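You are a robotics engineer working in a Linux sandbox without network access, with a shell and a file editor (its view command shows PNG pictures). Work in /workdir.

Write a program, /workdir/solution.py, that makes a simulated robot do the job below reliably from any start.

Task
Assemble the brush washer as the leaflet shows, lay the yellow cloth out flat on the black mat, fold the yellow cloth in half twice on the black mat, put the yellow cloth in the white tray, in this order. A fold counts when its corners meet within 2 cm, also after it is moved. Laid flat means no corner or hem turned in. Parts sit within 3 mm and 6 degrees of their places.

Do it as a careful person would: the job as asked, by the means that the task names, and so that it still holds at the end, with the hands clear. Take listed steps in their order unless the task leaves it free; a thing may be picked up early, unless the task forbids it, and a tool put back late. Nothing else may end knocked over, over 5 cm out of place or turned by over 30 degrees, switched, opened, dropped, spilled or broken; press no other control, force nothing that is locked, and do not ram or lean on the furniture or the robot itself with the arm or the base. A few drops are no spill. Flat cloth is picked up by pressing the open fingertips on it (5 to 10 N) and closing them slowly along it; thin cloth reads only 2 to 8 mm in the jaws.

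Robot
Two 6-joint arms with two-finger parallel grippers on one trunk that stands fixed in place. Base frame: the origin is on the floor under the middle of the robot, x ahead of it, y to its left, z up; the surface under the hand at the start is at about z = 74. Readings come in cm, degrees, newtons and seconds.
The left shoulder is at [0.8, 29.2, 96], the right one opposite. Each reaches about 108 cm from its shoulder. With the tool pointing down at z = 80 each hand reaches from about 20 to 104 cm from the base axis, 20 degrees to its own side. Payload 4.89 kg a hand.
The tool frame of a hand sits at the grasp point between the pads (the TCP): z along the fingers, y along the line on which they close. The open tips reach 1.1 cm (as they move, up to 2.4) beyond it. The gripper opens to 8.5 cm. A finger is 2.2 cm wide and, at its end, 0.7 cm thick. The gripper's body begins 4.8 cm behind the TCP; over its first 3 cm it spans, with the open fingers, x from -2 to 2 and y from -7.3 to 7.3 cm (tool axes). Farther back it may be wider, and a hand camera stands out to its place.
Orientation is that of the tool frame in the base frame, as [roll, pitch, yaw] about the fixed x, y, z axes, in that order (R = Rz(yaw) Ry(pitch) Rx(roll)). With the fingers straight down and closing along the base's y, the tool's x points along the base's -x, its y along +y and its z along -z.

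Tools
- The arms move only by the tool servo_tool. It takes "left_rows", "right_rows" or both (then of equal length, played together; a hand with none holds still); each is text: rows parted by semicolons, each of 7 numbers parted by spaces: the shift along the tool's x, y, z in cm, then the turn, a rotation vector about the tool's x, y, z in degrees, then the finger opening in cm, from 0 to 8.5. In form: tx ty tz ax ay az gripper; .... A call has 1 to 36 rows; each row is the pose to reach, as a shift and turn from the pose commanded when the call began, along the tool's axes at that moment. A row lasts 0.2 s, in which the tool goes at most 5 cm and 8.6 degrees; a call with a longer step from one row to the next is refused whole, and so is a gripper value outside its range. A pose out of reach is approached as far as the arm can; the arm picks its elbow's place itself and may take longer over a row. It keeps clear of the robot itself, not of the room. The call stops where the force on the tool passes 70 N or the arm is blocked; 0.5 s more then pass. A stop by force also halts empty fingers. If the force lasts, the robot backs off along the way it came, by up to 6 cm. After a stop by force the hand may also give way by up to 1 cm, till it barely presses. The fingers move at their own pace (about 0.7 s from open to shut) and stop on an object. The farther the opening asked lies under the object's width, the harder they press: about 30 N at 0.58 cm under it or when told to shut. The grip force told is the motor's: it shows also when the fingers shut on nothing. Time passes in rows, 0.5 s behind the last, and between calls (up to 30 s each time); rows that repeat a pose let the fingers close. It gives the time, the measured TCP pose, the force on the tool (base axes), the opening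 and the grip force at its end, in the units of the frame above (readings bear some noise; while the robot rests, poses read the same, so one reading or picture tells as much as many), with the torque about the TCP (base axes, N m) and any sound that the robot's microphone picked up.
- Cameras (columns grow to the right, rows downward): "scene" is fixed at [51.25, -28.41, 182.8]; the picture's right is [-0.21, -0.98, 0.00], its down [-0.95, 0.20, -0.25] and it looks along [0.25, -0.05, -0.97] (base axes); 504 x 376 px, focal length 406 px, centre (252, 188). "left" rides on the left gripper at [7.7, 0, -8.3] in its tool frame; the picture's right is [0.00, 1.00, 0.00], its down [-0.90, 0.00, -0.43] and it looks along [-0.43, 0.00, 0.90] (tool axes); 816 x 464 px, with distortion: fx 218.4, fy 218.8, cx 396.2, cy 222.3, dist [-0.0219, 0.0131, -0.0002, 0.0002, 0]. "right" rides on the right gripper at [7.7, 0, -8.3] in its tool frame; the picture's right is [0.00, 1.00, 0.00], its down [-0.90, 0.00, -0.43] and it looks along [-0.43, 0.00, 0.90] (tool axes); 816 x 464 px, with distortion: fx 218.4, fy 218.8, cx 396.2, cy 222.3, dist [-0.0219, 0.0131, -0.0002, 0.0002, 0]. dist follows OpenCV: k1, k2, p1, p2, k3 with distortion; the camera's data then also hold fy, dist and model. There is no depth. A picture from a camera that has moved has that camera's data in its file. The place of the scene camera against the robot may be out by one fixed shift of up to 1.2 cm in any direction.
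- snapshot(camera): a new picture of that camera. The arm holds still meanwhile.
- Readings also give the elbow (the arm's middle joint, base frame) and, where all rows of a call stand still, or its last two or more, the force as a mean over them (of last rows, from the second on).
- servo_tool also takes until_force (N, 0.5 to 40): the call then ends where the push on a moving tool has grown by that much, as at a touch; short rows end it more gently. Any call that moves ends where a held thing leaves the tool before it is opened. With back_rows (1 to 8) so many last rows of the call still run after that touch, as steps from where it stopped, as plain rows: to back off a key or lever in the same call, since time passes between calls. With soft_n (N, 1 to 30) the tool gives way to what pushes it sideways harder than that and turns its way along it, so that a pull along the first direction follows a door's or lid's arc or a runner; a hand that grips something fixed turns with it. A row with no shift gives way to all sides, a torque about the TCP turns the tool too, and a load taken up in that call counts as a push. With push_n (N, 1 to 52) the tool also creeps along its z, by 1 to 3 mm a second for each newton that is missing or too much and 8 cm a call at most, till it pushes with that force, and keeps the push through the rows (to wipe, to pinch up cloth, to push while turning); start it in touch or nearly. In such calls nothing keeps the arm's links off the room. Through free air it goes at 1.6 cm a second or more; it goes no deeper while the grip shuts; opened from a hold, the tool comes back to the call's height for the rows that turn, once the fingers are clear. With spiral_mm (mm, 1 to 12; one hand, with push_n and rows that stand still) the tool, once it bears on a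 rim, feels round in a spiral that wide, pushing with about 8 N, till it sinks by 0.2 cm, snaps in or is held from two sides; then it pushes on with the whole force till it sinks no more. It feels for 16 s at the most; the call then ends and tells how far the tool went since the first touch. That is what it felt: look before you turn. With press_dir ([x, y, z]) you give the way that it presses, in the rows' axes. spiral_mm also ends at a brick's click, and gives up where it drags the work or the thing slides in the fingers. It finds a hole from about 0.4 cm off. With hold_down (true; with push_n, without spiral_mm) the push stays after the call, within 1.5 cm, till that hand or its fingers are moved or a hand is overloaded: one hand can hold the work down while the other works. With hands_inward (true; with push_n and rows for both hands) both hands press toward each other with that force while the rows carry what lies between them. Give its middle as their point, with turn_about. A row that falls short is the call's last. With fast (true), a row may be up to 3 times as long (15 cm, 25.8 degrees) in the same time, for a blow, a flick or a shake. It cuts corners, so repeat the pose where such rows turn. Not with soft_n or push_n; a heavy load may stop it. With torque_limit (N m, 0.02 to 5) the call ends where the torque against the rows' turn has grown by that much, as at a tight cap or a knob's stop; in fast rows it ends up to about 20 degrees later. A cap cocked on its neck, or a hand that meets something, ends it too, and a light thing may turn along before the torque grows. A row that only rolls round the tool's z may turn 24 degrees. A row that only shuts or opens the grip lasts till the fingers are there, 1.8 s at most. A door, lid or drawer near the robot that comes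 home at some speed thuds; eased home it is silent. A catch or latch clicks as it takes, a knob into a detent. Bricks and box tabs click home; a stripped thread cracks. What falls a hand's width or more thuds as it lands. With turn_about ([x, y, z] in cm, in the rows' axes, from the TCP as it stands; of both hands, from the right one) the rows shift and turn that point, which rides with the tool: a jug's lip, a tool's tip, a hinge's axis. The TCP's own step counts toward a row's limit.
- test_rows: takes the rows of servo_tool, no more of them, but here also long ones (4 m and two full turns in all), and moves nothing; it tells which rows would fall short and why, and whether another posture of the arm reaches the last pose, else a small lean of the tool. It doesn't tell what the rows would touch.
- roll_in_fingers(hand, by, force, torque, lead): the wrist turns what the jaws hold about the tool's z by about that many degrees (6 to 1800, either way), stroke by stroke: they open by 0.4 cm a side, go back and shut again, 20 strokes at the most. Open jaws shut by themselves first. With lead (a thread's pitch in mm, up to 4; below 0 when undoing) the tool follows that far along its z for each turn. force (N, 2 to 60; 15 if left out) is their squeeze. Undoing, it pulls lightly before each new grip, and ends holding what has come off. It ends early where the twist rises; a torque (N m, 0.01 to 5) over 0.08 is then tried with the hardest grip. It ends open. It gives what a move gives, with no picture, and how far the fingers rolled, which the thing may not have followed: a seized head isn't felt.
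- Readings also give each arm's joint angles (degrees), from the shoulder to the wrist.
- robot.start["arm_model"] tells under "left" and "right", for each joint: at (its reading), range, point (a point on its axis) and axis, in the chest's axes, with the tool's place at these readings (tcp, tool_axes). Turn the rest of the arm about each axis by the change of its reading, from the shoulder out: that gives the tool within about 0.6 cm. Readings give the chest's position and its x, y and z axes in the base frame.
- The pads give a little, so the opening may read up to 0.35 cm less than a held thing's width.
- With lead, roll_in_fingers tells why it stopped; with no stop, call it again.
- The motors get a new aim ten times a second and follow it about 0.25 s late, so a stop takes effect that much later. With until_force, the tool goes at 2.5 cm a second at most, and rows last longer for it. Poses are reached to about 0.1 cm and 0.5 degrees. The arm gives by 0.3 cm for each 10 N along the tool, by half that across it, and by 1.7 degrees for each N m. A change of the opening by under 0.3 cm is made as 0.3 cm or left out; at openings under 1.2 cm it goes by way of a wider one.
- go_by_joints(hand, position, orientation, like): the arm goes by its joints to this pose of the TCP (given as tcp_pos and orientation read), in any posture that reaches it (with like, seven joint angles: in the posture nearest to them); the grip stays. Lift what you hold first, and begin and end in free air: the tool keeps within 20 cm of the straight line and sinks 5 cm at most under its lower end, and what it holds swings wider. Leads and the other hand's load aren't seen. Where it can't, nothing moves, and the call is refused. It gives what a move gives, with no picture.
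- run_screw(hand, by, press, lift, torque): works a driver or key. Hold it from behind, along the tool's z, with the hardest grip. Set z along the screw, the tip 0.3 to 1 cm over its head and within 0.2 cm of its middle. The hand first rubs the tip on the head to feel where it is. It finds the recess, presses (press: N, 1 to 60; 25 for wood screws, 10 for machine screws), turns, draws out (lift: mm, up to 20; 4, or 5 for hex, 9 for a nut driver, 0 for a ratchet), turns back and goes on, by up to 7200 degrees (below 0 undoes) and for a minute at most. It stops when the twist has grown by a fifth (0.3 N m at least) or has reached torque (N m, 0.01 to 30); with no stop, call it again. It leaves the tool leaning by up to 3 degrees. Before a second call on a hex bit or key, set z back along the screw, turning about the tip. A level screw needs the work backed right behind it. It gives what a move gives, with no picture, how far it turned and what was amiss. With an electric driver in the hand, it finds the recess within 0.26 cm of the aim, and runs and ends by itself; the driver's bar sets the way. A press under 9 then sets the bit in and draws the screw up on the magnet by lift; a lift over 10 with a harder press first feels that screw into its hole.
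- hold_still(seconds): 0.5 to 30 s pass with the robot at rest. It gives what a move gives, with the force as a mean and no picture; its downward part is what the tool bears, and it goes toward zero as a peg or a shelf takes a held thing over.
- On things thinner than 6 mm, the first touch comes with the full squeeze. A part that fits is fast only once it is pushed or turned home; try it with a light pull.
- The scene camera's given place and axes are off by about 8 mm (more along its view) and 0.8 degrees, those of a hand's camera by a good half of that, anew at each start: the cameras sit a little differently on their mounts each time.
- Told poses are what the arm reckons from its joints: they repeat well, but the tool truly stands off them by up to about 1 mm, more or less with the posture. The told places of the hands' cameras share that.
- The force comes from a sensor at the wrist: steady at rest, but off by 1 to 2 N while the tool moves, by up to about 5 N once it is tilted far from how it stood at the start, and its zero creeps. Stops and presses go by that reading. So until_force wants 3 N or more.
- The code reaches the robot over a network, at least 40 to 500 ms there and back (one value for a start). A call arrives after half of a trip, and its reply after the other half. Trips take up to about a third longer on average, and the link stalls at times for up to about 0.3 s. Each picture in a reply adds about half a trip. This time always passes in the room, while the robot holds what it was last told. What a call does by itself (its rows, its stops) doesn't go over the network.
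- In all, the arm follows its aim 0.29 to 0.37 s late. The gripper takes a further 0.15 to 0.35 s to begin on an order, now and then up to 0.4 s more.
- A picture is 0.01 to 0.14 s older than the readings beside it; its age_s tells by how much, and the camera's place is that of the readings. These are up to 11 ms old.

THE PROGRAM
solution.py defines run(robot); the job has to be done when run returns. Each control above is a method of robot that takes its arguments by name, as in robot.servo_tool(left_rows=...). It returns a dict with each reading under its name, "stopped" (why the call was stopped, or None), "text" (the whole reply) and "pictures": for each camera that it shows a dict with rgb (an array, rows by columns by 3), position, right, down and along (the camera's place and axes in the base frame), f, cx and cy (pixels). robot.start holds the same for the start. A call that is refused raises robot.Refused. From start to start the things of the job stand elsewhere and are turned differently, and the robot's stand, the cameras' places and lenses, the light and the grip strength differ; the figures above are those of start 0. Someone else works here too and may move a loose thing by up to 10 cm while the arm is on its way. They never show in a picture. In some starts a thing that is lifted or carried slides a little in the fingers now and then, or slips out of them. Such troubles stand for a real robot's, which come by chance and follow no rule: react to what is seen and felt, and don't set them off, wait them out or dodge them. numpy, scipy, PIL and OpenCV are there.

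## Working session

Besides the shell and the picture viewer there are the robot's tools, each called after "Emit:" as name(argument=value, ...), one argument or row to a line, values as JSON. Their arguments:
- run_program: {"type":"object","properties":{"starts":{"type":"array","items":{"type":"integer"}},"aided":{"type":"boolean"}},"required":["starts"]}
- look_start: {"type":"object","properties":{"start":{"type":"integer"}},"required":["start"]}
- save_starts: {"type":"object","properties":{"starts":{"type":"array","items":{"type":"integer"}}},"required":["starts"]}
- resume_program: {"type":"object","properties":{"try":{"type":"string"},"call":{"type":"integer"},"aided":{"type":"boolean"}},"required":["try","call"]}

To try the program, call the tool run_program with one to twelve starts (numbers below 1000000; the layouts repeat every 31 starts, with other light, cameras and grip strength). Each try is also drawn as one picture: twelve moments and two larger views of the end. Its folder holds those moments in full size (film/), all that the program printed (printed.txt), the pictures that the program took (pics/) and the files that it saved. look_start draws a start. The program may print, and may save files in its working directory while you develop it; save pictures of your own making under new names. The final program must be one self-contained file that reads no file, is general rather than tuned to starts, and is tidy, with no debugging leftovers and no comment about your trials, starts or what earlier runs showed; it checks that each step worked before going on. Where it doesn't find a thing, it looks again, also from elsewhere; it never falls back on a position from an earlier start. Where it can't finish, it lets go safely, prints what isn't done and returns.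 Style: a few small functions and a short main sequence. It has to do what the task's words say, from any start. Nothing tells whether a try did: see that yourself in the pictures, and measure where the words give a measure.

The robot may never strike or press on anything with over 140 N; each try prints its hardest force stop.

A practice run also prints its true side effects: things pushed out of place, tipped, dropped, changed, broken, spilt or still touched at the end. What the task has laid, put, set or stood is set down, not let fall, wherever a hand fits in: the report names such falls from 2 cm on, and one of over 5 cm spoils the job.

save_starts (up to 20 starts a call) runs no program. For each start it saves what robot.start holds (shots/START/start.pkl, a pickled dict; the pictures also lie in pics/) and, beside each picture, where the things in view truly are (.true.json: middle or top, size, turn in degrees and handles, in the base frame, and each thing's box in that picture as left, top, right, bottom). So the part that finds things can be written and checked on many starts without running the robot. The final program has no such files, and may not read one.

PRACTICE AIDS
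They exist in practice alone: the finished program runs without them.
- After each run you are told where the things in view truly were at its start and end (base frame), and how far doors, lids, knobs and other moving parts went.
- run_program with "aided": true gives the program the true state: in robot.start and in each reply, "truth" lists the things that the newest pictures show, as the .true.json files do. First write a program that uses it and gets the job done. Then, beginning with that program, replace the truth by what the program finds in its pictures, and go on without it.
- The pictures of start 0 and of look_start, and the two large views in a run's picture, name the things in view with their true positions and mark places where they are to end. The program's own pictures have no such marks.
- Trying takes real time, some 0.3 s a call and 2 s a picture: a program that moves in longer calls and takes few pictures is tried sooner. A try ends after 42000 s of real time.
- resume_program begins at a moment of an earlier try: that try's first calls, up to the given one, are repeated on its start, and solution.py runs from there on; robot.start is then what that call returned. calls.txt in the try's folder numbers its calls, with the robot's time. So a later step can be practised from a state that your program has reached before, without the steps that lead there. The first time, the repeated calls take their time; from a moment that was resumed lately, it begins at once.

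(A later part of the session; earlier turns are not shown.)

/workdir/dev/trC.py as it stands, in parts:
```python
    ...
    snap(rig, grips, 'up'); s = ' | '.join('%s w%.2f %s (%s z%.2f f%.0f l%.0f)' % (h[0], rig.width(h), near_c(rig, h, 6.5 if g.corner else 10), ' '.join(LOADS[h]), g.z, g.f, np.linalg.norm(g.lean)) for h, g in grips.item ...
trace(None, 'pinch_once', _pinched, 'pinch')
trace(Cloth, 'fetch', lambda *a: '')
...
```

```bash
cd /workdir; for s in 2 3 4 6 10 13 20 21 24 25; do echo "== $s $(head -1 runs/016_start$s/log.txt)"; grep -A40 -m1 -B4 'PAIRS' runs/016_start$s/log.txt | grep -v 'find_tray\|   rel' ; done | sed -E "s/  +/ /g; s/\[ /[/g; s/ \]/]/g; s/([^0-9])0\./\1./g; s/^#[0-9]+ t[0-9]+ //; s/pinch_once/P/; s/look open ....? //; s/miss.*true/true/" | cut -c1-190
```

```text
== 2 DRAW 3.5
 iron 3.7,-.2,1.6 => 6.5,-.2,.1
area 1.03 sides [29.4 29.6 29.9 29.7] true [.1 -.3 1.1 1.1] z [.2 .1 .1 1.1] [1 2 3 0]
P l w.29 (.00:-.5 z.13 f7 l2) | r w.29 (.00:-.5 z.17 f8 l0)
area .51 sides [29.6 14.8 29.8 14.6] z [.1 .6 1.3 .9] PAIRS 1-0[-.3 -.3 .5] .7 2-3[-.9 -.6 .4] 1.2
P r w.40 (.00:-.0 z.13 f10 l18)
#143 ridge w.64 slack 8.0
area .26 sides [15.2 14.9 14.8 15.1] z [.3 .1 1.4 1.2] SPREAD 1.8 xy 1.3 [[-.3, .1], [.8, .2], [-.5, .4], [-.1, -.7]]
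P r w.99 (.70:-.7 .62:-1.0 .53:-.9 .48:-1.0 z.27 f6 l0)
area .27 z [. .3 1.1 1.6]
area .27 z [.2 .3 1.1 1.1]
== 3 DRAW 5
 iron 3.1,.3,1.7 => 5.7,.0,1.3
area 1.02 sides [29.3 29.6 29.8 29.9] true [-. .6 -.1 .8] z [.1 1.1 .2 1.3] [0 1 2 3]
P l w.28 (.00:.7 .09:.2 z.18 f7 l0) | r w.28 (.00:-.0 -.00:.1 z.09 f9 l0)
area .51 sides [29.6 14.7 29.6 15.] z [.3 1.3 .1 .2] PAIRS 0-3[-.1 .1 .1] .2 1-2[. 1. 1.2] 1.6
P r w.43 (.00:.3 z.07 f10 l18)
#113 ridge w.47 slack 9.1
area .26 sides [15. 14.9 14.7 15.] z [.3 1.9 .7 .2] SPREAD 2.0 xy 1.7 [[.9, .3], [.1, -.5], [-.8, .2], [-.3, .0]]
pat
area .26 sides [14.8 14.9 14.4 15.] z [.3 1.7 .6 .1] SPREAD 1.8 xy 1.7 [[1.0, .2], [-.0, -.4], [-.7, .1], [-.2, -.1]]
P r w.81 (.70:-1.0 .58:-1.0 .49:-1.0 .43:-1.0 z.12 f7 l0)
area .26 sides [15.2 14.8 14.4 15.9] z [.7 2.2 .5 .3] SPREAD 2.6 xy 2.0 [[.3, .0], [1.1, -.1], [-.8, .6], [-.5, -.6]]
area .26 sides [15.1 14.9 14.4 15.9] z [.6 1.9 .3 .4] SPREAD 2.5 xy 1.9 [[.3, -.0], [1.0, -.0], [-.8, .6], [-.6, -.5]]
== 4 DRAW 3.5
 iron 4.0,.2,1.1 => 5.5,.0,.1
area 1.02 sides [29.4 29.4 29.8 29.8] true [.1 .6 1.4 1.3] z [.1 1.1 1.4 .1] [0 1 2 3]
P l w.29 (.00:.2 z.15 f8 l0) | r w.29 (.00:-.4 z.16 f9 l0)
area .52 sides [29.6 15. 29.6 14.9] z [1.2 1.7 .1 .9] PAIRS 0-3[-.7 .7 .3] 1.0 1-2[. .8 1.6] 1.8
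P r w.44 (.00:-.3 z.14 f11 l18)
#116 ridge w.44 slack 8.7
area .26 sides [16. 15. 14.5 14.9] z [.3 2.4 .6 .1] SPREAD 2.7 xy 2.3 [[1.2, .8], [.0, -.4], [-.9, -.1], [-.4, -.4]]
pat
area .26 sides [16.4 15. 14. 15.1] z [.2 1.9 .3 .1] SPREAD 2.5 xy 2.4 [[1.3, .7], [-.1, -.4], [-.9, -.2], [-.4, -.2]]
P r w.92 (.70:-1.0 .58:-1.0 .49:-.7 .45:-.7 z.18 f8 l0)
area .29 sides [14.8 17.4 12.2 22.7] z [.5 1.9 -.1 -.1] SPREAD 12.5 xy 12.5 [[4.5, 5.1], [2.8, 2.5], [-4.1, -2.8], [-3.1, -4.7]]
area .29 sides [13.9 17. 12.9 23.1] z [.9 1.8 -.1 -.1] SPREAD 13.5 xy 13.4 [[4.7, 5.8], [2.6, 2.8], [-4.2, -3.4], [-3.0, -5.2]]
== 6 DRAW 5
 iron 4.0,.0,1.1 => 5.4,-.2,.1
area 1.02 sides [29.4 29.4 29.9 30.] true [-. .5 .1 1.5] z [.1 1.1 1.2 .1] [0 1 2 3]
P l w.29 (.00:-.5 z.16 f8 l0) | r w.29 (.00:.3 z.12 f8 l0)
area .52 sides [29.7 14.9 29.4 15.] z [1.5 1.3 .1 .9] PAIRS 0-3[-.8 .5 .6] 1.1 1-2[. .8 1.2] 1.4
P r w.41 (.00:.2 z.08 f12 l18)
#106 ridge w.43 slack 9.7
area .26 sides [15.8 15. 14.4 15.] z [.1 2.2 .5 .1] SPREAD 2.7 xy 2.1 [[.9, .6], [-.2, -.6], [-1.1, .0], [.5, -.1]]
P r w.93 (.70:-1.0 .58:-.9 .50:-.8 .46:-.9 z.18 f8 l0)
area .25 sides [10.1 17.4 14.2 21.2] z [.3 3.1 -.1 -.1] SPREAD 8.0 xy 8.0 [[3.9, .7], [2.5, 1.3], [-4.0, -.5], [-2.3, -1.5]]
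area .25 sides [10.1 17.3 14.2 21.2] z [.3 3.1 -.1 -.1] SPREAD 8.6 xy 8.6 [[4.3, 1.0], [2.4, 1.4], [-4.1, -.9], [-2.6, -1.6]]
== 10 DRAW 3.5
 iron 4.7,-.4,1.1 => 6.0,-.4,.1
area 1.02 sides [29.6 29.5 29.6 29.7] true [-.1 .3 -. 1.1] z [.1 .4 1.1 .1] [0 1 2 3]
P l w.28 (.00:-.0 -.00:-.1 -.01:-.4 z.14 f9 l1) | r w.28 (.00:.7 .09:-.8 .02:-.3 z.16 f9 l0)
area .52 sides [29.6 14.8 29.6 14.9] z [1.4 .7 .2 .9] PAIRS 0-3[-.7 .8 .5] 1.2 1-2[. .7 .5] .9
P r w.32 (.00:.1 z.14 f1 l18)
#107 ridge w.48 slack 6.6
area .26 sides [15.1 14.7 14.7 15.3] z [.3 1.6 1.2 .1] SPREAD 1.7 xy 1.4 [[.6, .5], [.3, .1], [-.7, .1], [-.3, -.6]]
pat
area .26 sides [15.2 14.8 14.3 15.5] z [.4 1.3 .9 .1] SPREAD 1.5 xy 1.5 [[.7, .4], [.3, .1], [-.7, .0], [-.4, -.5]]
P r w.32 (.70:-1.0 .58:-1.0 .50:-1.0 .44:-.9 z.14 f8 l0)
P r w.36 (.41:-1.0 .29:.0 z.16 f8 l0)
area .25 sides [15.9 14.2 13.9 14.7] z [.3 2.2 1.9 1.3] SPREAD 2.7 xy 2.1 [[-.7, .9], [1.1, .3], [-.7, -.2], [.2, -1.0]]
area .25 sides [15.7 14.2 14. 14.9] z [.3 1.4 1.2 .6] SPREAD 2.0 xy 1.9 [[-.5, .8], [1.1, .3], [-.7, -.3], [.1, -.8]]
== 13 DRAW 5
 iron 3.2,-.1,1.8 => 6.3,-.3,1.0
area 1.02 sides [29.5 29.7 29.8 29.7] true [. .7 .1 .4] z [.1 1.1 1.2 1.] [0 1 2 3]
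P l w.28 (.00:-.5 z.28 f8 l0) | r w.25 (.00:-.1 z.15 f9 l0)
area .51 sides [30. 14.7 29.5 14.9] z [.8 1.3 .1 .6] PAIRS 0-3[-.2 .3 .2] .4 1-2[-.2 1.1 1.2] 1.6
P r w.20 (.00:.8 .09:.8 .16:-.6 .13:-1.0 z.14 f9 l18)
#126 ridge w.33 slack 5.9
area .30 sides [12.6 15.1 16.6 21.3] z [.1 1.8 -.1 .5] SPREAD 10.0 xy 10.0 [[2.9, 2.0], [1.6, .7], [-5.6, -3.3], [.9, .8]]
pat
area .30 sides [12. 15.3 16.9 22.] z [.1 1.8 -.1 .5] SPREAD 10.0 xy 10.0 [[2.9, 2.0], [1.6, .7], [-5.6, -3.3], [.9, .8]]
P r w.28 (.70:.2 z.33 f7 l0)
P r w.33 (.70:-1.0 .58:-1.0 .49:-1.0 .43:-.8 z.19 f8 l0)
area .29 sides [12.4 16.8 16.3 18.9] z [.3 1.4 .3 .6] SPREAD 8.2 xy 8.1 [[1.2, 2.0], [2.5, 2.0], [-3.7, -3.2], [.1, -.6]]
area .29 sides [12.5 16.7 16.1 19.1] z [.3 1.4 .3 .5] SPREAD 8.4 xy 8.4 [[1.2, 2.0], [2.5, 2.0], [-3.9, -3.4], [.1, -.5]]
== 20 DRAW 5
 iron 3.9,-.7,1.1 => 5.1,-.6,.2
area 1.01 sides [29. 29.5 29.7 29.5] true [.4 .2 1.1 1.3] z [1.4 .8 1.6 .2] [0 1 2 3]
P l w.28 (.00:-.7 -.09:.8 -.02:.6 .02:.2 z.21 f8 l0) | r w.28 (.00:-.2 -.03:-.0 -.03:-.4 -.06:.2 z.22 f8 l0)
area .51 sides [29.8 15.1 29.2 14.7] z [2.7 1.1 .1 1.3] PAIRS 0-3[-.7 .5 1.4] 1.6 1-2[-.1 .4 1.] 1.1
P r w.33 (.00:.9 .11:-.2 z.20 f12 l18)
#118 ridge w.40 slack 9.6
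area .26 sides [15.7 14.7 14.4 15.1] z [1.5 2.4 1.3 .4] SPREAD 2.2 xy 2.1 [[1.1, .4], [-.4, -.4], [-1.0, .1], [.3, .1]]
pat
area .26 sides [15.4 14.7 14.1 15.2] z [1.5 2.3 1.1 .4] SPREAD 2.1 xy 2.1 [[1.1, .3], [-.4, -.4], [-1.0, .1], [.3, .0]]
P r w1.00 (.70:-1.0 .58:-1.0 .49:-1.0 .43:-.9 z.27 f8 l0)
area .29 sides [12.1 16.5 14.6 24.2] z [.6 1.9 .1 -.1] SPREAD 10.8 xy 10.7 [[3.3, 4.1], [4.2, 3.1], [-4.0, -3.2], [-3.5, -4.2]]
area .29 sides [12. 15.9 15. 24.6] z [.7 1.8 . -.1] SPREAD 10.8 xy 10.7 [[3.2, 4.2], [4.1, 3.2], [-4.0, -3.3], [-3.5, -4.2]]
== 21 DRAW 3.5
 iron 3.9,.1,1.1 => 5.3,-.1,.1
area 1.02 sides [29.1 29.6 29.8 29.9] true [-.1 .4 .1 1.4] z [.1 1.3 1. .1] [0 1 2 3]
P l w.28 (.00:-.0 z.06 f8 l0) | r w.28 (.00:.1 z.10 f7 l0)
area .51 sides [29.9 14.9 29.5 14.7] z [1.5 1.4 .4 .9] PAIRS 0-3[-.7 .8 .6] 1.2 1-2[-.3 1.1 1.] 1.5
P r w.32 (.00:-.0 z.36 f0 l18)
#122 ridge w.39 slack 6.7
area .26 sides [15.1 14.8 14.6 15.4] z [.1 2. 1.3 .1] SPREAD 2.6 xy 2.0 [[.6, .5], [1.0, .1], [-1.0, -.0], [-.6, -.6]]
pat
area .26 sides [15.3 14.8 14.1 15.6] z [.1 1.6 .9 .1] SPREAD 2.3 xy 1.8 [[.7, .4], [.9, .1], [-.9, .0], [-.7, -.6]]
P r w.37 (.70:-.2 z.29 f6 l0)
area .26 sides [15.7 14.8 14. 14.9] z [.3 2.5 1.4 .6] SPREAD 2.4 xy 2.0 [[.1, 1.0], [.7, .3], [-.6, -.9], [-.2, -.3]]
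area .26 sides [15.6 14.7 14.1 15.] z [.3 2. 1.1 .3] SPREAD 2.5 xy 2.4 [[-.0, 1.0], [1.3, .1], [-.8, -.8], [-.5, -.2]]
== 24 DRAW 5
 iron 4.0,-.4,1.0 => 5.6,-.4,.1
area 1.03 sides [29.5 29.6 29.9 29.9] true [.2 .6 .6 1.3] z [.1 1. 1.2 .1] [0 1 2 3]
P l w.29 (.00:-.6 -.07:.6 -.02:.6 .02:-.4 z.15 f8 l0) | r w.29 (.00:.2 .02:-.7 -.04:.4 -.02:.3 z.31 f8 l0)
area .52 sides [29.8 15.1 29.8 14.9] z [1.4 1.3 .1 .9] PAIRS 0-3[-.9 .8 .5] 1.3 1-2[-.1 .7 1.2] 1.4
P r w.40 (.00:-.1 z.22 f10 l18)
#117 ridge w.43 slack 9.3
area .27 sides [15.2 15.1 14.9 15.2] z [.1 1.9 .8 .1] SPREAD 1.9 xy 1.1 [[.4, .3], [.3, -.1], [-.3, .3], [-.3, -.5]]
P r w.32 (.70:-1.0 .58:-1.0 .49:-1.0 .43:-1.0 z.35 f8 l0)
P r w.36 (.40:-.8 .31:.2 z.29 f7 l0)
area .25 sides [15.4 14.7 14. 14.8] z [.3 2.6 1.7 1.2] SPREAD 3.2 xy 2.3 [[-.8, .4], [1.3, .9], [-.7, -.3], [.1, -.9]]
area .25 sides [15.3 14.7 14.1 14.8] z [.3 1.8 .8 1.] SPREAD 2.5 xy 2.3 [[-.8, .4], [1.1, 1.0], [-.7, -.4], [.4, -.9]]
== 25 DRAW 3.5
 iron 5.2,-.1,1.0 => 6.3,.2,.6
area 1.03 sides [30. 29.7 29.6 29.6] true [.6 .2 .1 1.2] z [.8 .6 .3 1.2] [2 3 0 1]
P l w.24 (.00:.5 z.06 f8 l0) | r w.24 (.00:.3 z.21 f8 l0)
area .52 sides [30.1 14.9 29.8 14.7] z [.1 .1 1. .8] PAIRS 2-1[-.3 -.5 .9] 1.1 3-0[-.5 .1 .7] .9
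P r w.38 (.00:-.3 z.16 f9 l18)
#172 ridge w.45 slack 9.6
area .27 sides [15.1 15.4 15.1 14.7] z [.4 .2 .2 1.2] SPREAD 1.4 xy 1.2 [[-.4, .0], [-.3, -.3], [.8, .1], [-.2, .1]]
pat
area .26 sides [15.1 15.2 14.6 14.9] z [.4 .2 .1 1.3] SPREAD 1.6 xy 1.2 [[-.4, .1], [-.3, -.3], [.8, .1], [-.2, .1]]
P r w.88 (.70:-1.0 .58:-1.0 .49:-.8 .45:-.6 z.27 f7 l0)
area .29 sides [11.2 16.4 15.8 23.4] z [-.1 -.1 .9 2.3] SPREAD 8.8 xy 8.7 [[-3.7, -1.1], [-3.0, -2.2], [3.4, 3.7], [3.3, -.2]]
area .29 sides [10.7 16.2 16.4 23.1] z [-.1 -.1 1.6 2.3] SPREAD 9.0 xy 8.8 [[-3.7, -1.2], [-2.9, -2.3], [3.4, 3.9], [3.1, -.3]]
```

```bash
cd /workdir; python3 - <<'E'
import glob,cv2,numpy as np
rows=[]
for s in (4,20,3,24):
    fs=sorted(glob.glob('runs/016_start%d/*.jpg'%s)); last=lambda t:[f for f in fs if t in f][-1]
    row=[]
    for f,(x0,x1,y0,y1) in ((last('pinch_r'),(260,540,110,330)),(last('up_r'),(260,540,110,330)),(last('laid_r'),(260,540,110,330)),(last('look_r'),(260,540,20,240))):
        im=cv2.resize(cv2.imread(f)[y0:y1,x0:x1],None,fx=1.15,fy=1.15,interpolation=cv2.INTER_CUBIC); cv2.putText(im,f.split('start')[1][:-4],(3,12),0,0.4,(0,255,0),1); row.append(im)
    rows.append(np.hstack(row))
cv2.imwrite('viz/a.png',np.vstack(rows))
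E
```

```text
(no output)
```

View /workdir/viz/a.png

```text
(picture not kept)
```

```bash
cd /workdir; for s in 14 30 2 25; do echo "== $s"; sed '/PAIRS/q' runs/016_start$s/log.txt; done | grep -v '^#.*fetch\|DRAW\|rel  =>' | sed -E "s/  +/ /g; s/\[ /[/g; s/ \]/]/g; s/([^0-9])0\./\1./g; s/^#([0-9]+) t[0-9]+ /\1 /; s/pinch_once/P/; s/look open ....? //; s/\([^)]* z([-.0-9]+) f[0-9]+ l([0-9]+)\)/z\1 l\2/g" | cut -c1-150; for s in 3 4 6 10 13 20 21 24; do echo "== $s $(grep -c fetch runs/016_start$s/log.txt) $(grep -m1 miss runs/016_start$s/log.txt | sed -E 's/.*sides//; s/  +/ /g; s/([^0-9])0\./\1./g')"; done
```

```text
== 14
24 area .29 z [.1 .1 .1 .2]
34 P r w.20 c3[.2 .3 .5] z.09 l0
 rel .2,.2,1.2 => 1.8,.1,.7
43 area .33 z [.1 2. .1 .7]
51 P r w.24 c3[.2 .3 .9] z.06 l0
 rel .3,.2,1.6 => 2.5,.3,.7
60 area .34 z [.1 2.3 .1 .7]
69 P r w.24 c3[.5 .3 1.] z.06 l0
 rel .3,.5,1.7 => 2.7,.3,.7
78 area .35 z [.1 2.5 .1 .7]
86 P r w.24 c3[.3 .3 1.2] z.03 l0
 rel .3,.3,1.9 => 2.8,.2,.7
95 area .35 z [.1 2.5 .1 .7]
104 P r w.24 c3[.5 .3 1.] z.06 l0
 rel .3,.5,1.7 => 2.9,.2,.5
113 area .35 z [.1 2.6 .1 .5]
121 P r w.24 c3[.5 .3 .8] z.05 l0
 rel .3,.5,1.5 => 2.9,.4,.4
130 area .35 z [.1 2.7 .1 .4]
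138 P r w.24 c3[.1 .2 .2] z.07 l0
 rel .3,.1,.9 => 2.4,.3,.1
147 area .36 z [.1 2.7 .1 .1]
155 P r w.24 c3[-1.2 .2 .2] z.05 l0
 rel .3,-1.1,.9 => 2.9,-1.3,.1
164 area .38 z [.1 2.7 .1 .1]
173 P l w.24 c3[2.1 -. .4] z.08 l0
182 P r w.32 c2[.5 -.3 -1.] z.12 l0
 rel -.1,1.8,.8 => .0,1.2,.2 | -1.3,.9,.1 => -.3,.5,1.3
GAVE UP the cloth is not laid out flat
195 area .89 sides [29. 26.4 29.5 26.7] miss [.2 .4 1.3 .7] true [-. .6 4.7 3.7] z [.1 1.1 1.3 .2] [0 1 2 3]
== 30
24 area .27 z [.1 .1 .1 .2]
31 P r w.23 c3[.4 -. .5] z.11 l0
 rel .0,.3,1.2 => 1.3,.4,.6
40 area .31 z [.2 3. .1 .6]
50 P r w.26 c3[.3 -.1 .6] z.15 l0
 rel -.1,.4,1.3 => 2.5,.3,.5
59 area .31 z [.1 2.6 .4 .5]
67 P r w.36 c3[-1.9 -. .9] z.11 l0
 rel .1,-2.0,1.5 => 2.4,-2.6,.3
76 area .31 z [.1 2.6 .9 .3]
84 P r w.33 c3[-1.9 . .8] z.13 l0
 rel .0,-1.8,1.5 => 2.5,-2.7,.5
93 area .32 z [.1 2.6 .9 .5]
103 P l w.43 c3[2.2 -.7 1.2] z.19 l0
112 P r w.20 c2[-.2 -.1 .3] z.06 l0
 rel -.6,2.3,1.6 => 1.9,1.4,1.2 | .1,-.2,1.1 => 1.7,-.0,1.2
125 area .64 z [.4 1. 1.2 1.2]
136 P l w.17 c0[-.7 . .9] z.14 l0 | r w.26 c3[-3.3 .8 1.2] z.17 l0
 rel .1,-.1,2.4 => 1.4,-1.6,1.4 | -.9,2.7,2.0 => .2,3.6,1.2
150 area .78 z [1.4 .9 .5 1.2]
158 P r w.23 c1[-.4 -.1 1.5] z.08 l0
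 rel .0,-.4,2.2 => 2.5,-.1,1.2
167 area .76 z [1.3 1.2 .5 1.2]
175 P r w.23 c1[-.1 -. 1.6] z.07 l0
 rel .0,-.2,2.2 => 3.0,.5,1.3
184 area .77 z [1.3 1.3 .5 1.2]
194 P r w.23 c1[.7 -. 1.4] z.07 l0
 rel .0,.6,2.1 => 2.3,.8,1.2
GAVE UP the cloth is not laid out flat
203 area .77 z [1.2 1.2 .5 1.2]
== 2
24 area .29 z [.1 .1 .1 .2]
34 P r w.24 c3[.2 -.1 .5] z.10 l0
 rel -.1,.2,1.2 => 1.5,.2,.6
43 area .37 z [.1 1.8 .1 .6]
51 P l w.24 c3[1.2 -.1 1.2] z.07 l0
63 P r w.20 c2[4.1 2.1 1.1] z.08 l0
 rel -.0,1.6,1.8 => 1.9,.1,1.2 | -1.8,-4.9,1.0 => -1.1,-4.9,1.3
76 area .80 z [.1 .3 1.3 1.2]
87 P l w.15 c0[.5 .1 -.1] z.04 l0 | r w.24 c3[-.4 .2 1.1] z.08 l0
 rel -.0,.7,.9 => 2.7,-.1,1.3 | .0,.5,1.8 => 1.4,.2,1.6
101 area 1.01 sides [29.4 29.6 29.6 29.7] miss [.2 .4 1.8 .2] true [.1 -.1 2.8 1.2] z [.2 .1 1.6 1.3] [1 2 3 0]
 iron 3.7,-.2,1.6 => 6.5,-.2,.1
109 area 1.03 sides [29.4 29.6 29.9 29.7] miss [.2 .2 .7 .3] true [.1 -.3 1.1 1.1] z [.2 .1 .1 1.1] [1 2 3 0]
117 P l w.29 z.13 l2 | r w.29 z.17 l0
129 area .51 sides [29.6 14.8 29.8 14.6] z [.1 .6 1.3 .9] PAIRS 1-0[-.3 -.3 .5] .7 2-3[-.9 -.6 .4] 1.2
== 25
24 area .32 z [.1 .1 .1 .2]
33 P r w.21 c3[.1 -. .1] z.12 l0
 rel -.0,.2,.8 => 1.3,-.3,.3
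42 area .36 z [.1 .3 .1 .3]
52 P l w.28 c3[.2 -.1 .] z-.00 l0
62 P r w.21 c2[-.8 -.2 .4] z.12 l0
 rel .0,.1,1.0 => 3.3,-1.9,.1 | .1,-.7,1.3 => 1.7,2.2,1.6
76 area .83 z [.1 1.1 1.6 .1]
84 P l w.17 c0[-.9 .1 .9] z-.09 l0
93 P r w.28 c3[2.4 .1 1.] z.15 l0
 rel .1,-.2,2.3 => 2.3,-.4,.8 | .1,-2.0,1.9 => 1.3,-1.3,2.9
106 area .94 sides [29.5 26.5 28.9 29.8] miss [.5 .7 .6 .5] true [.9 1.1 3.2 1.2] z [1.1 1.2 2.9 .8] [1 2 3 0]
116 P l w.21 c1[.1 .1 2.6] z-.04 l0 | r w.17 c0[.3 . 2.] z.13 l0
 rel .1,1.3,3.5 => 3.4,-.0,1.2 | .1,-.3,2.8 => 3.6,.2,.4
130 area 1.02 sides [29.8 29.9 29.5 29.7] miss [.3 1.1 -. .3] true [.6 1.4 .1 1.] z [.8 1. .4 1.2] [2 3 0 1]
 iron 5.2,-.1,1.0 => 6.3,.2,.6
138 area 1.03 sides [30. 29.7 29.6 29.6] miss [.3 .2 .1 .3] true [.6 .2 .1 1.2] z [.8 .6 .3 1.2] [2 3 0 1]
146 P l w.24 z.06 l0 | r w.24 z.21 l0
158 area .52 sides [30.1 14.9 29.8 14.7] z [.1 .1 1. .8] PAIRS 2-1[-.3 -.5 .9] 1.1 3-0[-.5 .1 .7] .9
== 3 1  [29.2 29.6 29.9 29.9] miss [ .2 .4 -.1 2.2] true [-.1 .6 -.1 3.4] z [.1 1.1 .2 1.7] [0 1 2 3]
== 4 1  [29.2 29.6 29.4 29.9] miss [.3 .4 .6 1.5] true [.2 .6 1.3 2.4] z [.1 1.1 1.3 1.1] [0 1 2 3]
== 6 0  [29.5 29.1 29.6 30.2] miss [.1 .4 1.6 1.9] true [-. .5 2.3 2.5] z [.1 1.1 1.8 1.1] [0 1 2 3]
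== 10 0  [29.6 29.5 28.9 29.7] miss [.2 .4 1.5 1.1] true [. .4 2.8 1.8] z [.1 .4 2. 1.1] [0 1 2 3]
== 13 1  [29.5 29.5 29.3 29.7] miss [.1 .4 .8 2.1] true [.1 .7 1.1 3.2] z [.1 1.1 1.6 1.8] [0 1 2 3]
== 20 1  [28.9 29.5 29.9 29.5] miss [-.1 .2 .4 1.8] true [.3 .2 1.3 2.5] z [1. .8 1.6 1.1] [0 1 2 3]
== 21 1  [29.1 29.4 29.2 29.9] miss [.1 .2 .8 1.8] true [-. .5 1.5 2.4] z [.1 1.3 2. 1.1] [0 1 2 3]
== 24 1  [29.4 29.7 29.8 30. ] miss [.2 .3 . 1.9] true [.2 .5 .5 2.5] z [.1 1. 1.3 1. ] [0 1 2 3]
```

```bash
cd /workdir; ls; ls src dev; wc -l src/*
```

```text
__pycache__
dev
pics
runs
shots
solution.py
src
start0
summ.py
summ2.py
viz
dev:
brief.py
cam.py
crop.py
data6.py
dims.py
env.py
exp1.py
exp2.py
exp3.py
exp4.py
expA.py
expB.py
expC.py
expD.py
heaps.py
ids.py
ids.txt
kin.py
ld.py
lg.sh
looks.py
mock.py
mock2.py
mock3.py
mont.py
motion0.py
pics.py
r1.py
r2.py
res.sh
sheet.py
spy.py
src_011
src_012
t_cal.py
t_parts.py
tab.py
trA.py
trC.py

src:
00_head.py
10_view.py
15_rig.py
20_parts_vision.py
30_assembly.py
40_cloth_vision.py
50_pinch.py
60_cloth.py
   45 src/00_head.py
  136 src/10_view.py
  165 src/15_rig.py
  138 src/20_parts_vision.py
  261 src/30_assembly.py
   56 src/40_cloth_vision.py
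  154 src/50_pinch.py
  199 src/60_cloth.py
 1154 total
```

```bash
cd /workdir; cat src/00_head.py src/10_view.py src/15_rig.py
```

```text
"""Assemble the brush washer, lay the cloth flat, fold it twice and put it in the tray.

Lengths are in cm and angles in degrees, in the base frame; a heading is an angle about z.
"""
import contextlib
import itertools

import cv2
import numpy as np
from scipy.optimize import least_squares
from scipy.spatial.transform import Rotation as Rot

LEFT, RIGHT = HANDS = ('left', 'right')
UP = np.array([0.0, 0.0, 1.0])
TABLE_Z = 74.0
MAT_Z = TABLE_Z + 0.2
MAT_SIZE = np.array([40.0, 42.0])


class Failed(Exception):
    """A step did not work out."""


def unit(heading):
    return np.array([np.cos(np.radians(heading)), np.sin(np.radians(heading)), 0.0])


def heading_of(v):
    return np.degrees(np.arctan2(v[1], v[0]))


def wrap(angle, period=360):
    return (angle + period / 2) % period - period / 2


def spin(heading):
    return Rot.from_euler('z', heading, degrees=True)


def at_height(p, z):
    return np.array([p[0], p[1], z], float)


def apart(a, b):
    return np.hypot(a[0] - b[0], a[1] - b[1])


# ---------------------------------------------------------------- pictures

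class View:
    """A hand camera's picture. `mount` holds the camera's shift and turn on its hand, and the arm's shift."""
    CLEAR_ROWS = 258

    def __init__(self, picture, mount):
        self.rgb = np.asarray(picture['rgb'], np.float32)
        self.told = np.array(picture['position'], float)
        self.told_axes = np.array([picture[k] for k in ('right', 'down', 'along')], float).T
        self.focal = np.array([picture['f'], picture['fy']])
        self.centre = np.array([picture['cx'], picture['cy']])
        self.dist = np.array(picture['dist'], float)
        self.mount = mount

    @property
    def eye(self):
        return self.told + self.told_axes @ self.mount[:3] + self.mount[6:]

    @property
    def axes(self):
        return self.told_axes @ Rot.from_rotvec(self.mount[3:6], degrees=True).as_matrix()

    def pixels(self, points):
        q = (np.asarray(points, float) - self.eye) @ self.axes
        x, y = np.moveaxis(np.clip(q[..., :2] / np.maximum(q[..., 2:], 1e-3), -3, 3), -1, 0)
        k1, k2, p1, p2, k3 = self.dist
        r2 = x * x + y * y
        k = 1 + r2 * (k1 + r2 * (k2 + r2 * k3))
        bent = [x * k + 2 * p1 * x * y + p2 * (r2 + 2 * x * x), y * k + p1 * (r2 + 2 * y * y) + 2 * p2 * x * y]
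        return np.stack(bent, -1) * self.focal + self.centre

    def clear(self, uv, margin=2):
        """Which pixels lie in the picture and clear of the open gripper."""
        u, v = uv[..., 0], uv[..., 1]
        return (u > margin) & (u < self.rgb.shape[1] - 1 - margin) & (v > margin) & (v < self.CLEAR_ROWS - margin)

    def colours(self, uv):
        return cv2.remap(self.rgb, uv.astype(np.float32), None, cv2.INTER_LINEAR)

    def normals(self, points, along):
        """Pixels of points on edges, and the edges' unit normals in the picture."""
        uv = self.pixels(points)
        t = self.pixels(points + 0.05 * along) - uv
        return uv, t[:, ::-1] * [1, -1] / (np.linalg.norm(t, axis=1, keepdims=True) + 1e-9)

    def profiles(self, uv, normals, reach):
        offsets = np.arange(-reach, reach + 0.1, 0.5)
        return offsets, self.colours(uv[:, None] + offsets[:, None] * normals[:, None])


class Plan:
    """A square-celled map of a level plane; rows run along x and columns along y."""

    def __init__(self, low, high, z, cell):
        self.low, self.cell = np.array(low[:2], float), cell
        x, y = np.meshgrid(np.arange(low[0], high[0], cell), np.arange(low[1], high[1], cell), indexing='ij')
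        self.points = np.stack([x, y, np.full_like(x, z)], -1)

    def draw(self, view):
        uv = view.pixels(self.points)
        return view.colours(uv), view.clear(uv)


def peaks(strength, offsets):
    """Offset of each row's highest value, to a fraction of a step."""
    k = np.clip(strength.argmax(1), 1, strength.shape[1] - 2)
    a, b, c = (strength[np.arange(len(k)), k + i] for i in (-1, 0, 1))
    return offsets[k] + np.clip((a - c) / (2 * (a - 2 * b + c) - 1e-9), -1, 1) * (offsets[1] - offsets[0])


def mat_rim(mat, eye=None):
    """Points round the mat (x, y, heading), with the rim's direction and the outward direction at each."""
    points, along, outward = [], [], []
    for k in range(4):
        out, side = unit(mat[2] + 90 * k), unit(mat[2] + 90 * k + 90)
        middle = at_height(mat, MAT_Z) + out * MAT_SIZE[k % 2] / 2
        if eye is not None and (eye - middle) @ out > 0:
            middle[2] = TABLE_Z
        s = np.linspace(-0.48, 0.48, 40) * MAT_SIZE[1 - k % 2]
        points.append(middle + s[:, None] * side)
        along += [side] * len(s)
        outward += [out] * len(s)
    return np.vstack(points), np.array(along), np.array(outward)


def find_mat(view):
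    """The mat's rough place: the rectangle that is darkest inside its rim and brightest outside."""
    plan = Plan((40, -85), (125, 20), MAT_Z, 0.5)
    rgb, seen = plan.draw(view)
    light = np.log(rgb.min(2) + 10)
    light = np.where(seen, light - np.median(light[seen]), 0).astype(np.float32)
    best = (0.3, None)
    for turn in range(-44, 46, 2):
        points, _, outward = mat_rim((0, 0, turn))
        kernel = np.zeros((129, 129), np.float32)
        for side in (-1, 1):
            np.add.at(kernel, tuple(np.rint((points + 0.8 * side * outward)[:, :2] / plan.cell + 64).astype(int).T), side)
        score = cv2.filter2D(light, -1, kernel / len(points), borderType=cv2.BORDER_CONSTANT)
        if score.max() > best[0]:
            best = (score.max(), np.append(plan.points.reshape(-1, 3)[score.argmax(), :2], turn))
    return best[1]


def rim_pixels(view, mat, reach):
    """Where the mat's rim shows: which rim points, their pixels and the rim's normals there."""
    points, along, outward = mat_rim(mat, view.eye)
    uv, normals = view.normals(points, along)
    normals *= np.sign(((view.pixels(points + 0.05 * outward) - uv) * normals).sum(1))[:, None]
    offsets, rgb = view.profiles(uv, normals, reach + 2)
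    light = rgb.mean(2)
    shift = peaks(light[:, 4:] - light[:, :-4], offsets[2:-2])
    uv = uv + shift[:, None] * normals
    inside, outside = (view.colours((uv + side * 3 * normals)[None])[0] for side in (-1, 1))
    good = view.clear(uv, 5) & (abs(shift) < reach - 0.5) & (outside.min(1) > 1.4 * inside.max(1) + 10)
    return good, uv[good], normals[good]


def calibrate(views, mounts, mat):
    """Fit both cameras' mounts and the mat's place to the mat's rim in all views; returns the mat."""
    def misfit(x, found):
        mounts[LEFT][:], mounts[RIGHT][:] = x[3:12], x[12:]
        errors = [((view.pixels(mat_rim(x[:3], view.eye)[0][good]) - uv) * normals).sum(1)
                  for view, (good, uv, normals) in zip(views, found)]
        return np.concatenate(errors + [x[3:] * np.tile([1, 1, 1, 1.5, 1.5, 1.5, 3, 3, 4], 2)])

    x = np.concatenate([mat, mounts[LEFT], mounts[RIGHT]])
    for reach in (12, 5, 3):
        found = [rim_pixels(view, x[:3], reach) for view in views]
        x = least_squares(misfit, x, args=(found,), loss='cauchy', f_scale=reach / 6).x
        errors = misfit(x, found)
    if len(errors) < 40 * len(views) or np.median(abs(errors)) > 0.6:
        raise Failed('the cameras could not be set against the mat')
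    return x[:3]


# ---------------------------------------------------------------- moving the hands

SHOULDER = {LEFT: np.array([6.0, 42.0, 96.0]), RIGHT: np.array([6.0, -42.0, 96.0])}
FINGER = 2.37
FULL_STRETCH, FULL_ROLL = 80.0, 170.0
FREE_Z = TABLE_Z + 12


def tilt(lean):
    return Rot.from_rotvec([lean[1], -lean[0], 0], degrees=True)


class Pose:
    """A hand's pose: where its shut fingertips are, the heading of its camera's side, and its opening.

    `lean` is a level vector, in degrees, toward which the fingers are tipped from straight down.
    """

    def __init__(self, tip, heading, lean=(0, 0, 0), opening=0.0):
        self.tip, self.heading, self.lean, self.opening = np.array(tip, float), heading, np.array(lean, float), opening
        self.rotation = tilt(self.lean) * Rot.from_euler('xz', [180, heading], degrees=True)
        x, _, z = self.rotation.as_matrix().T
        self.tcp = self.tip - FINGER * z + 1.1 * abs(x[2]) * UP

    @staticmethod
    def of(tcp, rotation, opening):
        x, _, z = rotation.as_matrix().T
        lean = np.degrees(np.arccos(np.clip(-z[2], -1, 1))) * unit(heading_of(z))
        return Pose(tcp + FINGER * z - 1.1 * abs(x[2]) * UP, heading_of(tilt(lean).inv().apply(x)), lean, opening)

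    def but(self, **changes):
        return Pose(**{**{k: getattr(self, k) for k in ('tip', 'heading', 'lean', 'opening')}, **changes})

    def moved(self, shift):
        return self.but(tip=self.tip + shift)

    def backed(self, distance):
        return self.moved(self.rotation.apply([0, 0, -distance]))

    def toward(self, goal, share):
        mixed = (getattr(self, k) * (1 - share) + getattr(goal, k) * share for k in ('tip', 'heading', 'lean'))
        return Pose(*mixed, goal.opening)


def arm_at(hand, pose):
    """How far the arm is stretched, how far its wrist is rolled, and the camera's heading with no roll."""
    x, _, z = pose.rotation.as_matrix().T
    wrist = pose.tcp - 24.2 * z - SHOULDER[hand]
    swing = heading_of(wrist) + np.degrees(np.arcsin(13.4 / np.hypot(*wrist[:2]))) * (1 if hand == LEFT else -1)
    link = np.cross(z, unit(swing + 90))
    link /= np.linalg.norm(link)
    forearm = wrist - 10 * link
    return np.hypot(forearm @ unit(swing), forearm[2]), heading_of([-x @ link, np.cross(link, x) @ z]), swing + 180


def reaches(hand, pose):
    stretch, roll, _ = arm_at(hand, pose)
    return stretch < FULL_STRETCH and abs(roll) < FULL_ROLL


def suited(hand, pose, toward=None, spare=0):
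    """The pose leaned outward as far as the reach asks, with its heading counted as the wrist rolls."""
    toward = heading_of(pose.tip - SHOULDER[hand]) if toward is None else toward
    for extra in range(50):
        leaned = pose.but(lean=pose.lean + extra * unit(toward))
        stretch, roll, home = arm_at(hand, leaned)
        if stretch + spare < FULL_STRETCH + 0.6:
            return leaned.but(heading=home + roll + wrap(pose.heading - home - roll))
    raise Failed(f'the {hand} hand cannot reach {pose.tip.round()}')


def other(hand):
    return LEFT if hand == RIGHT else RIGHT


class Rig:
    """The robot, with its latest readings and what is known about its cameras."""

    def __init__(self, robot):
        self.robot, self.readings = robot, robot.start
        self.mounts = {hand: np.zeros(9) for hand in HANDS}
        self.opening = {hand: float(np.clip(self.width(hand), 0, 8.5)) for hand in HANDS}

    def width(self, hand):
        return self.readings[hand + '_grip_width']

    def wrench(self, hand):
        return np.array([self.readings[hand + '_ft_force'], self.readings[hand + '_moment']])

    def pose(self, hand):
        rotation = Rot.from_euler('xyz', self.readings[hand + '_orientation'], degrees=True)
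        return Pose.of(self.readings[hand + '_tcp_pos'] + self.mounts[hand][6:], rotation, self.opening[hand])

    def look(self, hand):
        return View(self.robot.snapshot(camera=hand)['pictures'][hand], self.mounts[hand])

    def play(self, rows, **options):
        """One call through a list of poses for each hand; returns why it was stopped, if it was."""
        for hand, poses in rows.items():
            now = self.pose(hand)
            back = now.rotation.inv()
            numbers = [(*back.apply(p.tcp - now.tcp), *(back * p.rotation).as_rotvec(degrees=True), p.opening)
                       for p in poses]
            options[hand + '_rows'] = ';'.join(' '.join(f'{n:.3f}' for n in row) for row in numbers)
        try:
            self.readings = self.robot.servo_tool(**options)
        except self.robot.Refused as refusal:
            raise Failed(f'a move was refused: {refusal}')
        self.opening.update({hand: poses[-1].opening for hand, poses in rows.items()})
        return self.readings['stopped']

    def go(self, *ways, step=4.5, settle=0, **options):
        """Go through the ways, each a pose for every hand that moves; returns whether an awaited touch came."""
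        last = {hand: suited(hand, self.pose(hand)) for hand in ways[0]}
        rows = []
        for way in ways:
            goal = {hand: suited(hand, way[hand]) for hand in last}
            turn = max(abs(goal[h].heading - last[h].heading) + np.linalg.norm(goal[h].lean - last[h].lean) for h in last)
            shift = max(np.linalg.norm(goal[h].tip - last[h].tip) for h in last)
            count = int(max(turn / 8, shift / step)) + 1
            rows += [{h: last[h].toward(goal[h], (k + 1) / count) for h in last} for k in range(count)]
            last = goal
        rows += [last] * settle
        for part in (rows[k:k + 36] for k in range(0, len(rows), 36)):
            stopped = self.play({hand: [row[hand] for row in part] for hand in last}, **options)
            if stopped and 'as much as was asked' in stopped:
                return True
            if stopped or max(np.linalg.norm(self.pose(h).tip - part[-1][h].tip) for h in last) > 1.5:
                raise Failed(stopped or 'a hand fell short of its pose')
        return False

    def travel(self, goals):
        """Rise, cross over above everything on the table, and come to rest at the goals."""
        now = {hand: self.pose(hand) for hand in goals}
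        high = [{h: pose.but(tip=at_height(pose.tip, max(pose.tip[2], FREE_Z))) for h, pose in way.items()}
                for way in (now, goals)]
        self.go(*high, goals, settle=2)

    def look_from(self, hand, tip, heading, lean=(0, 0, 0)):
        self.travel({hand: Pose(tip, heading, lean, 8.5), other(hand): PARKED[other(hand)]})
        return self.look(hand)

    def set_opening(self, hand, opening):
        self.play({hand: [self.pose(hand).but(opening=opening)] * 2})


PARKED = {LEFT: Pose((52, 38, 98), 160, opening=8.5), RIGHT: Pose((60, -55, 98), 190, opening=8.5)}


def survey(rig):
    """Find the mat and set both cameras against it; returns the mat and the views of the parts beside it."""
    for place in ((79, -33, 100), (72, -20, 108), (72, -48, 108)):
        views = [rig.look_from(RIGHT, place, 180)]
        mat = find_mat(views[0])
        if mat is not None:
            break
    else:
        raise Failed('the black mat was not found')
    stops = [(RIGHT, -6, -6, 18, 100), (RIGHT, -4, 8, 23, 310), (RIGHT, -8, 26, 13, 190), (RIGHT, -8, 30, 15, 270),
             (RIGHT, 7, 30, 17, 250), (LEFT, 6, 34, 16, 90), (LEFT, -9, 34, 15, 90), (LEFT, -10, 28, 21, 20),
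             (LEFT, -10, 20, 13, 110), (LEFT, -8, 26, 24, 190)]
    views += [rig.look_from(hand, (mat[0] + x, mat[1] + y, TABLE_Z + z), heading) for hand, x, y, z, heading in stops]
    return calibrate(views, rig.mounts, mat), views[4:8]
```

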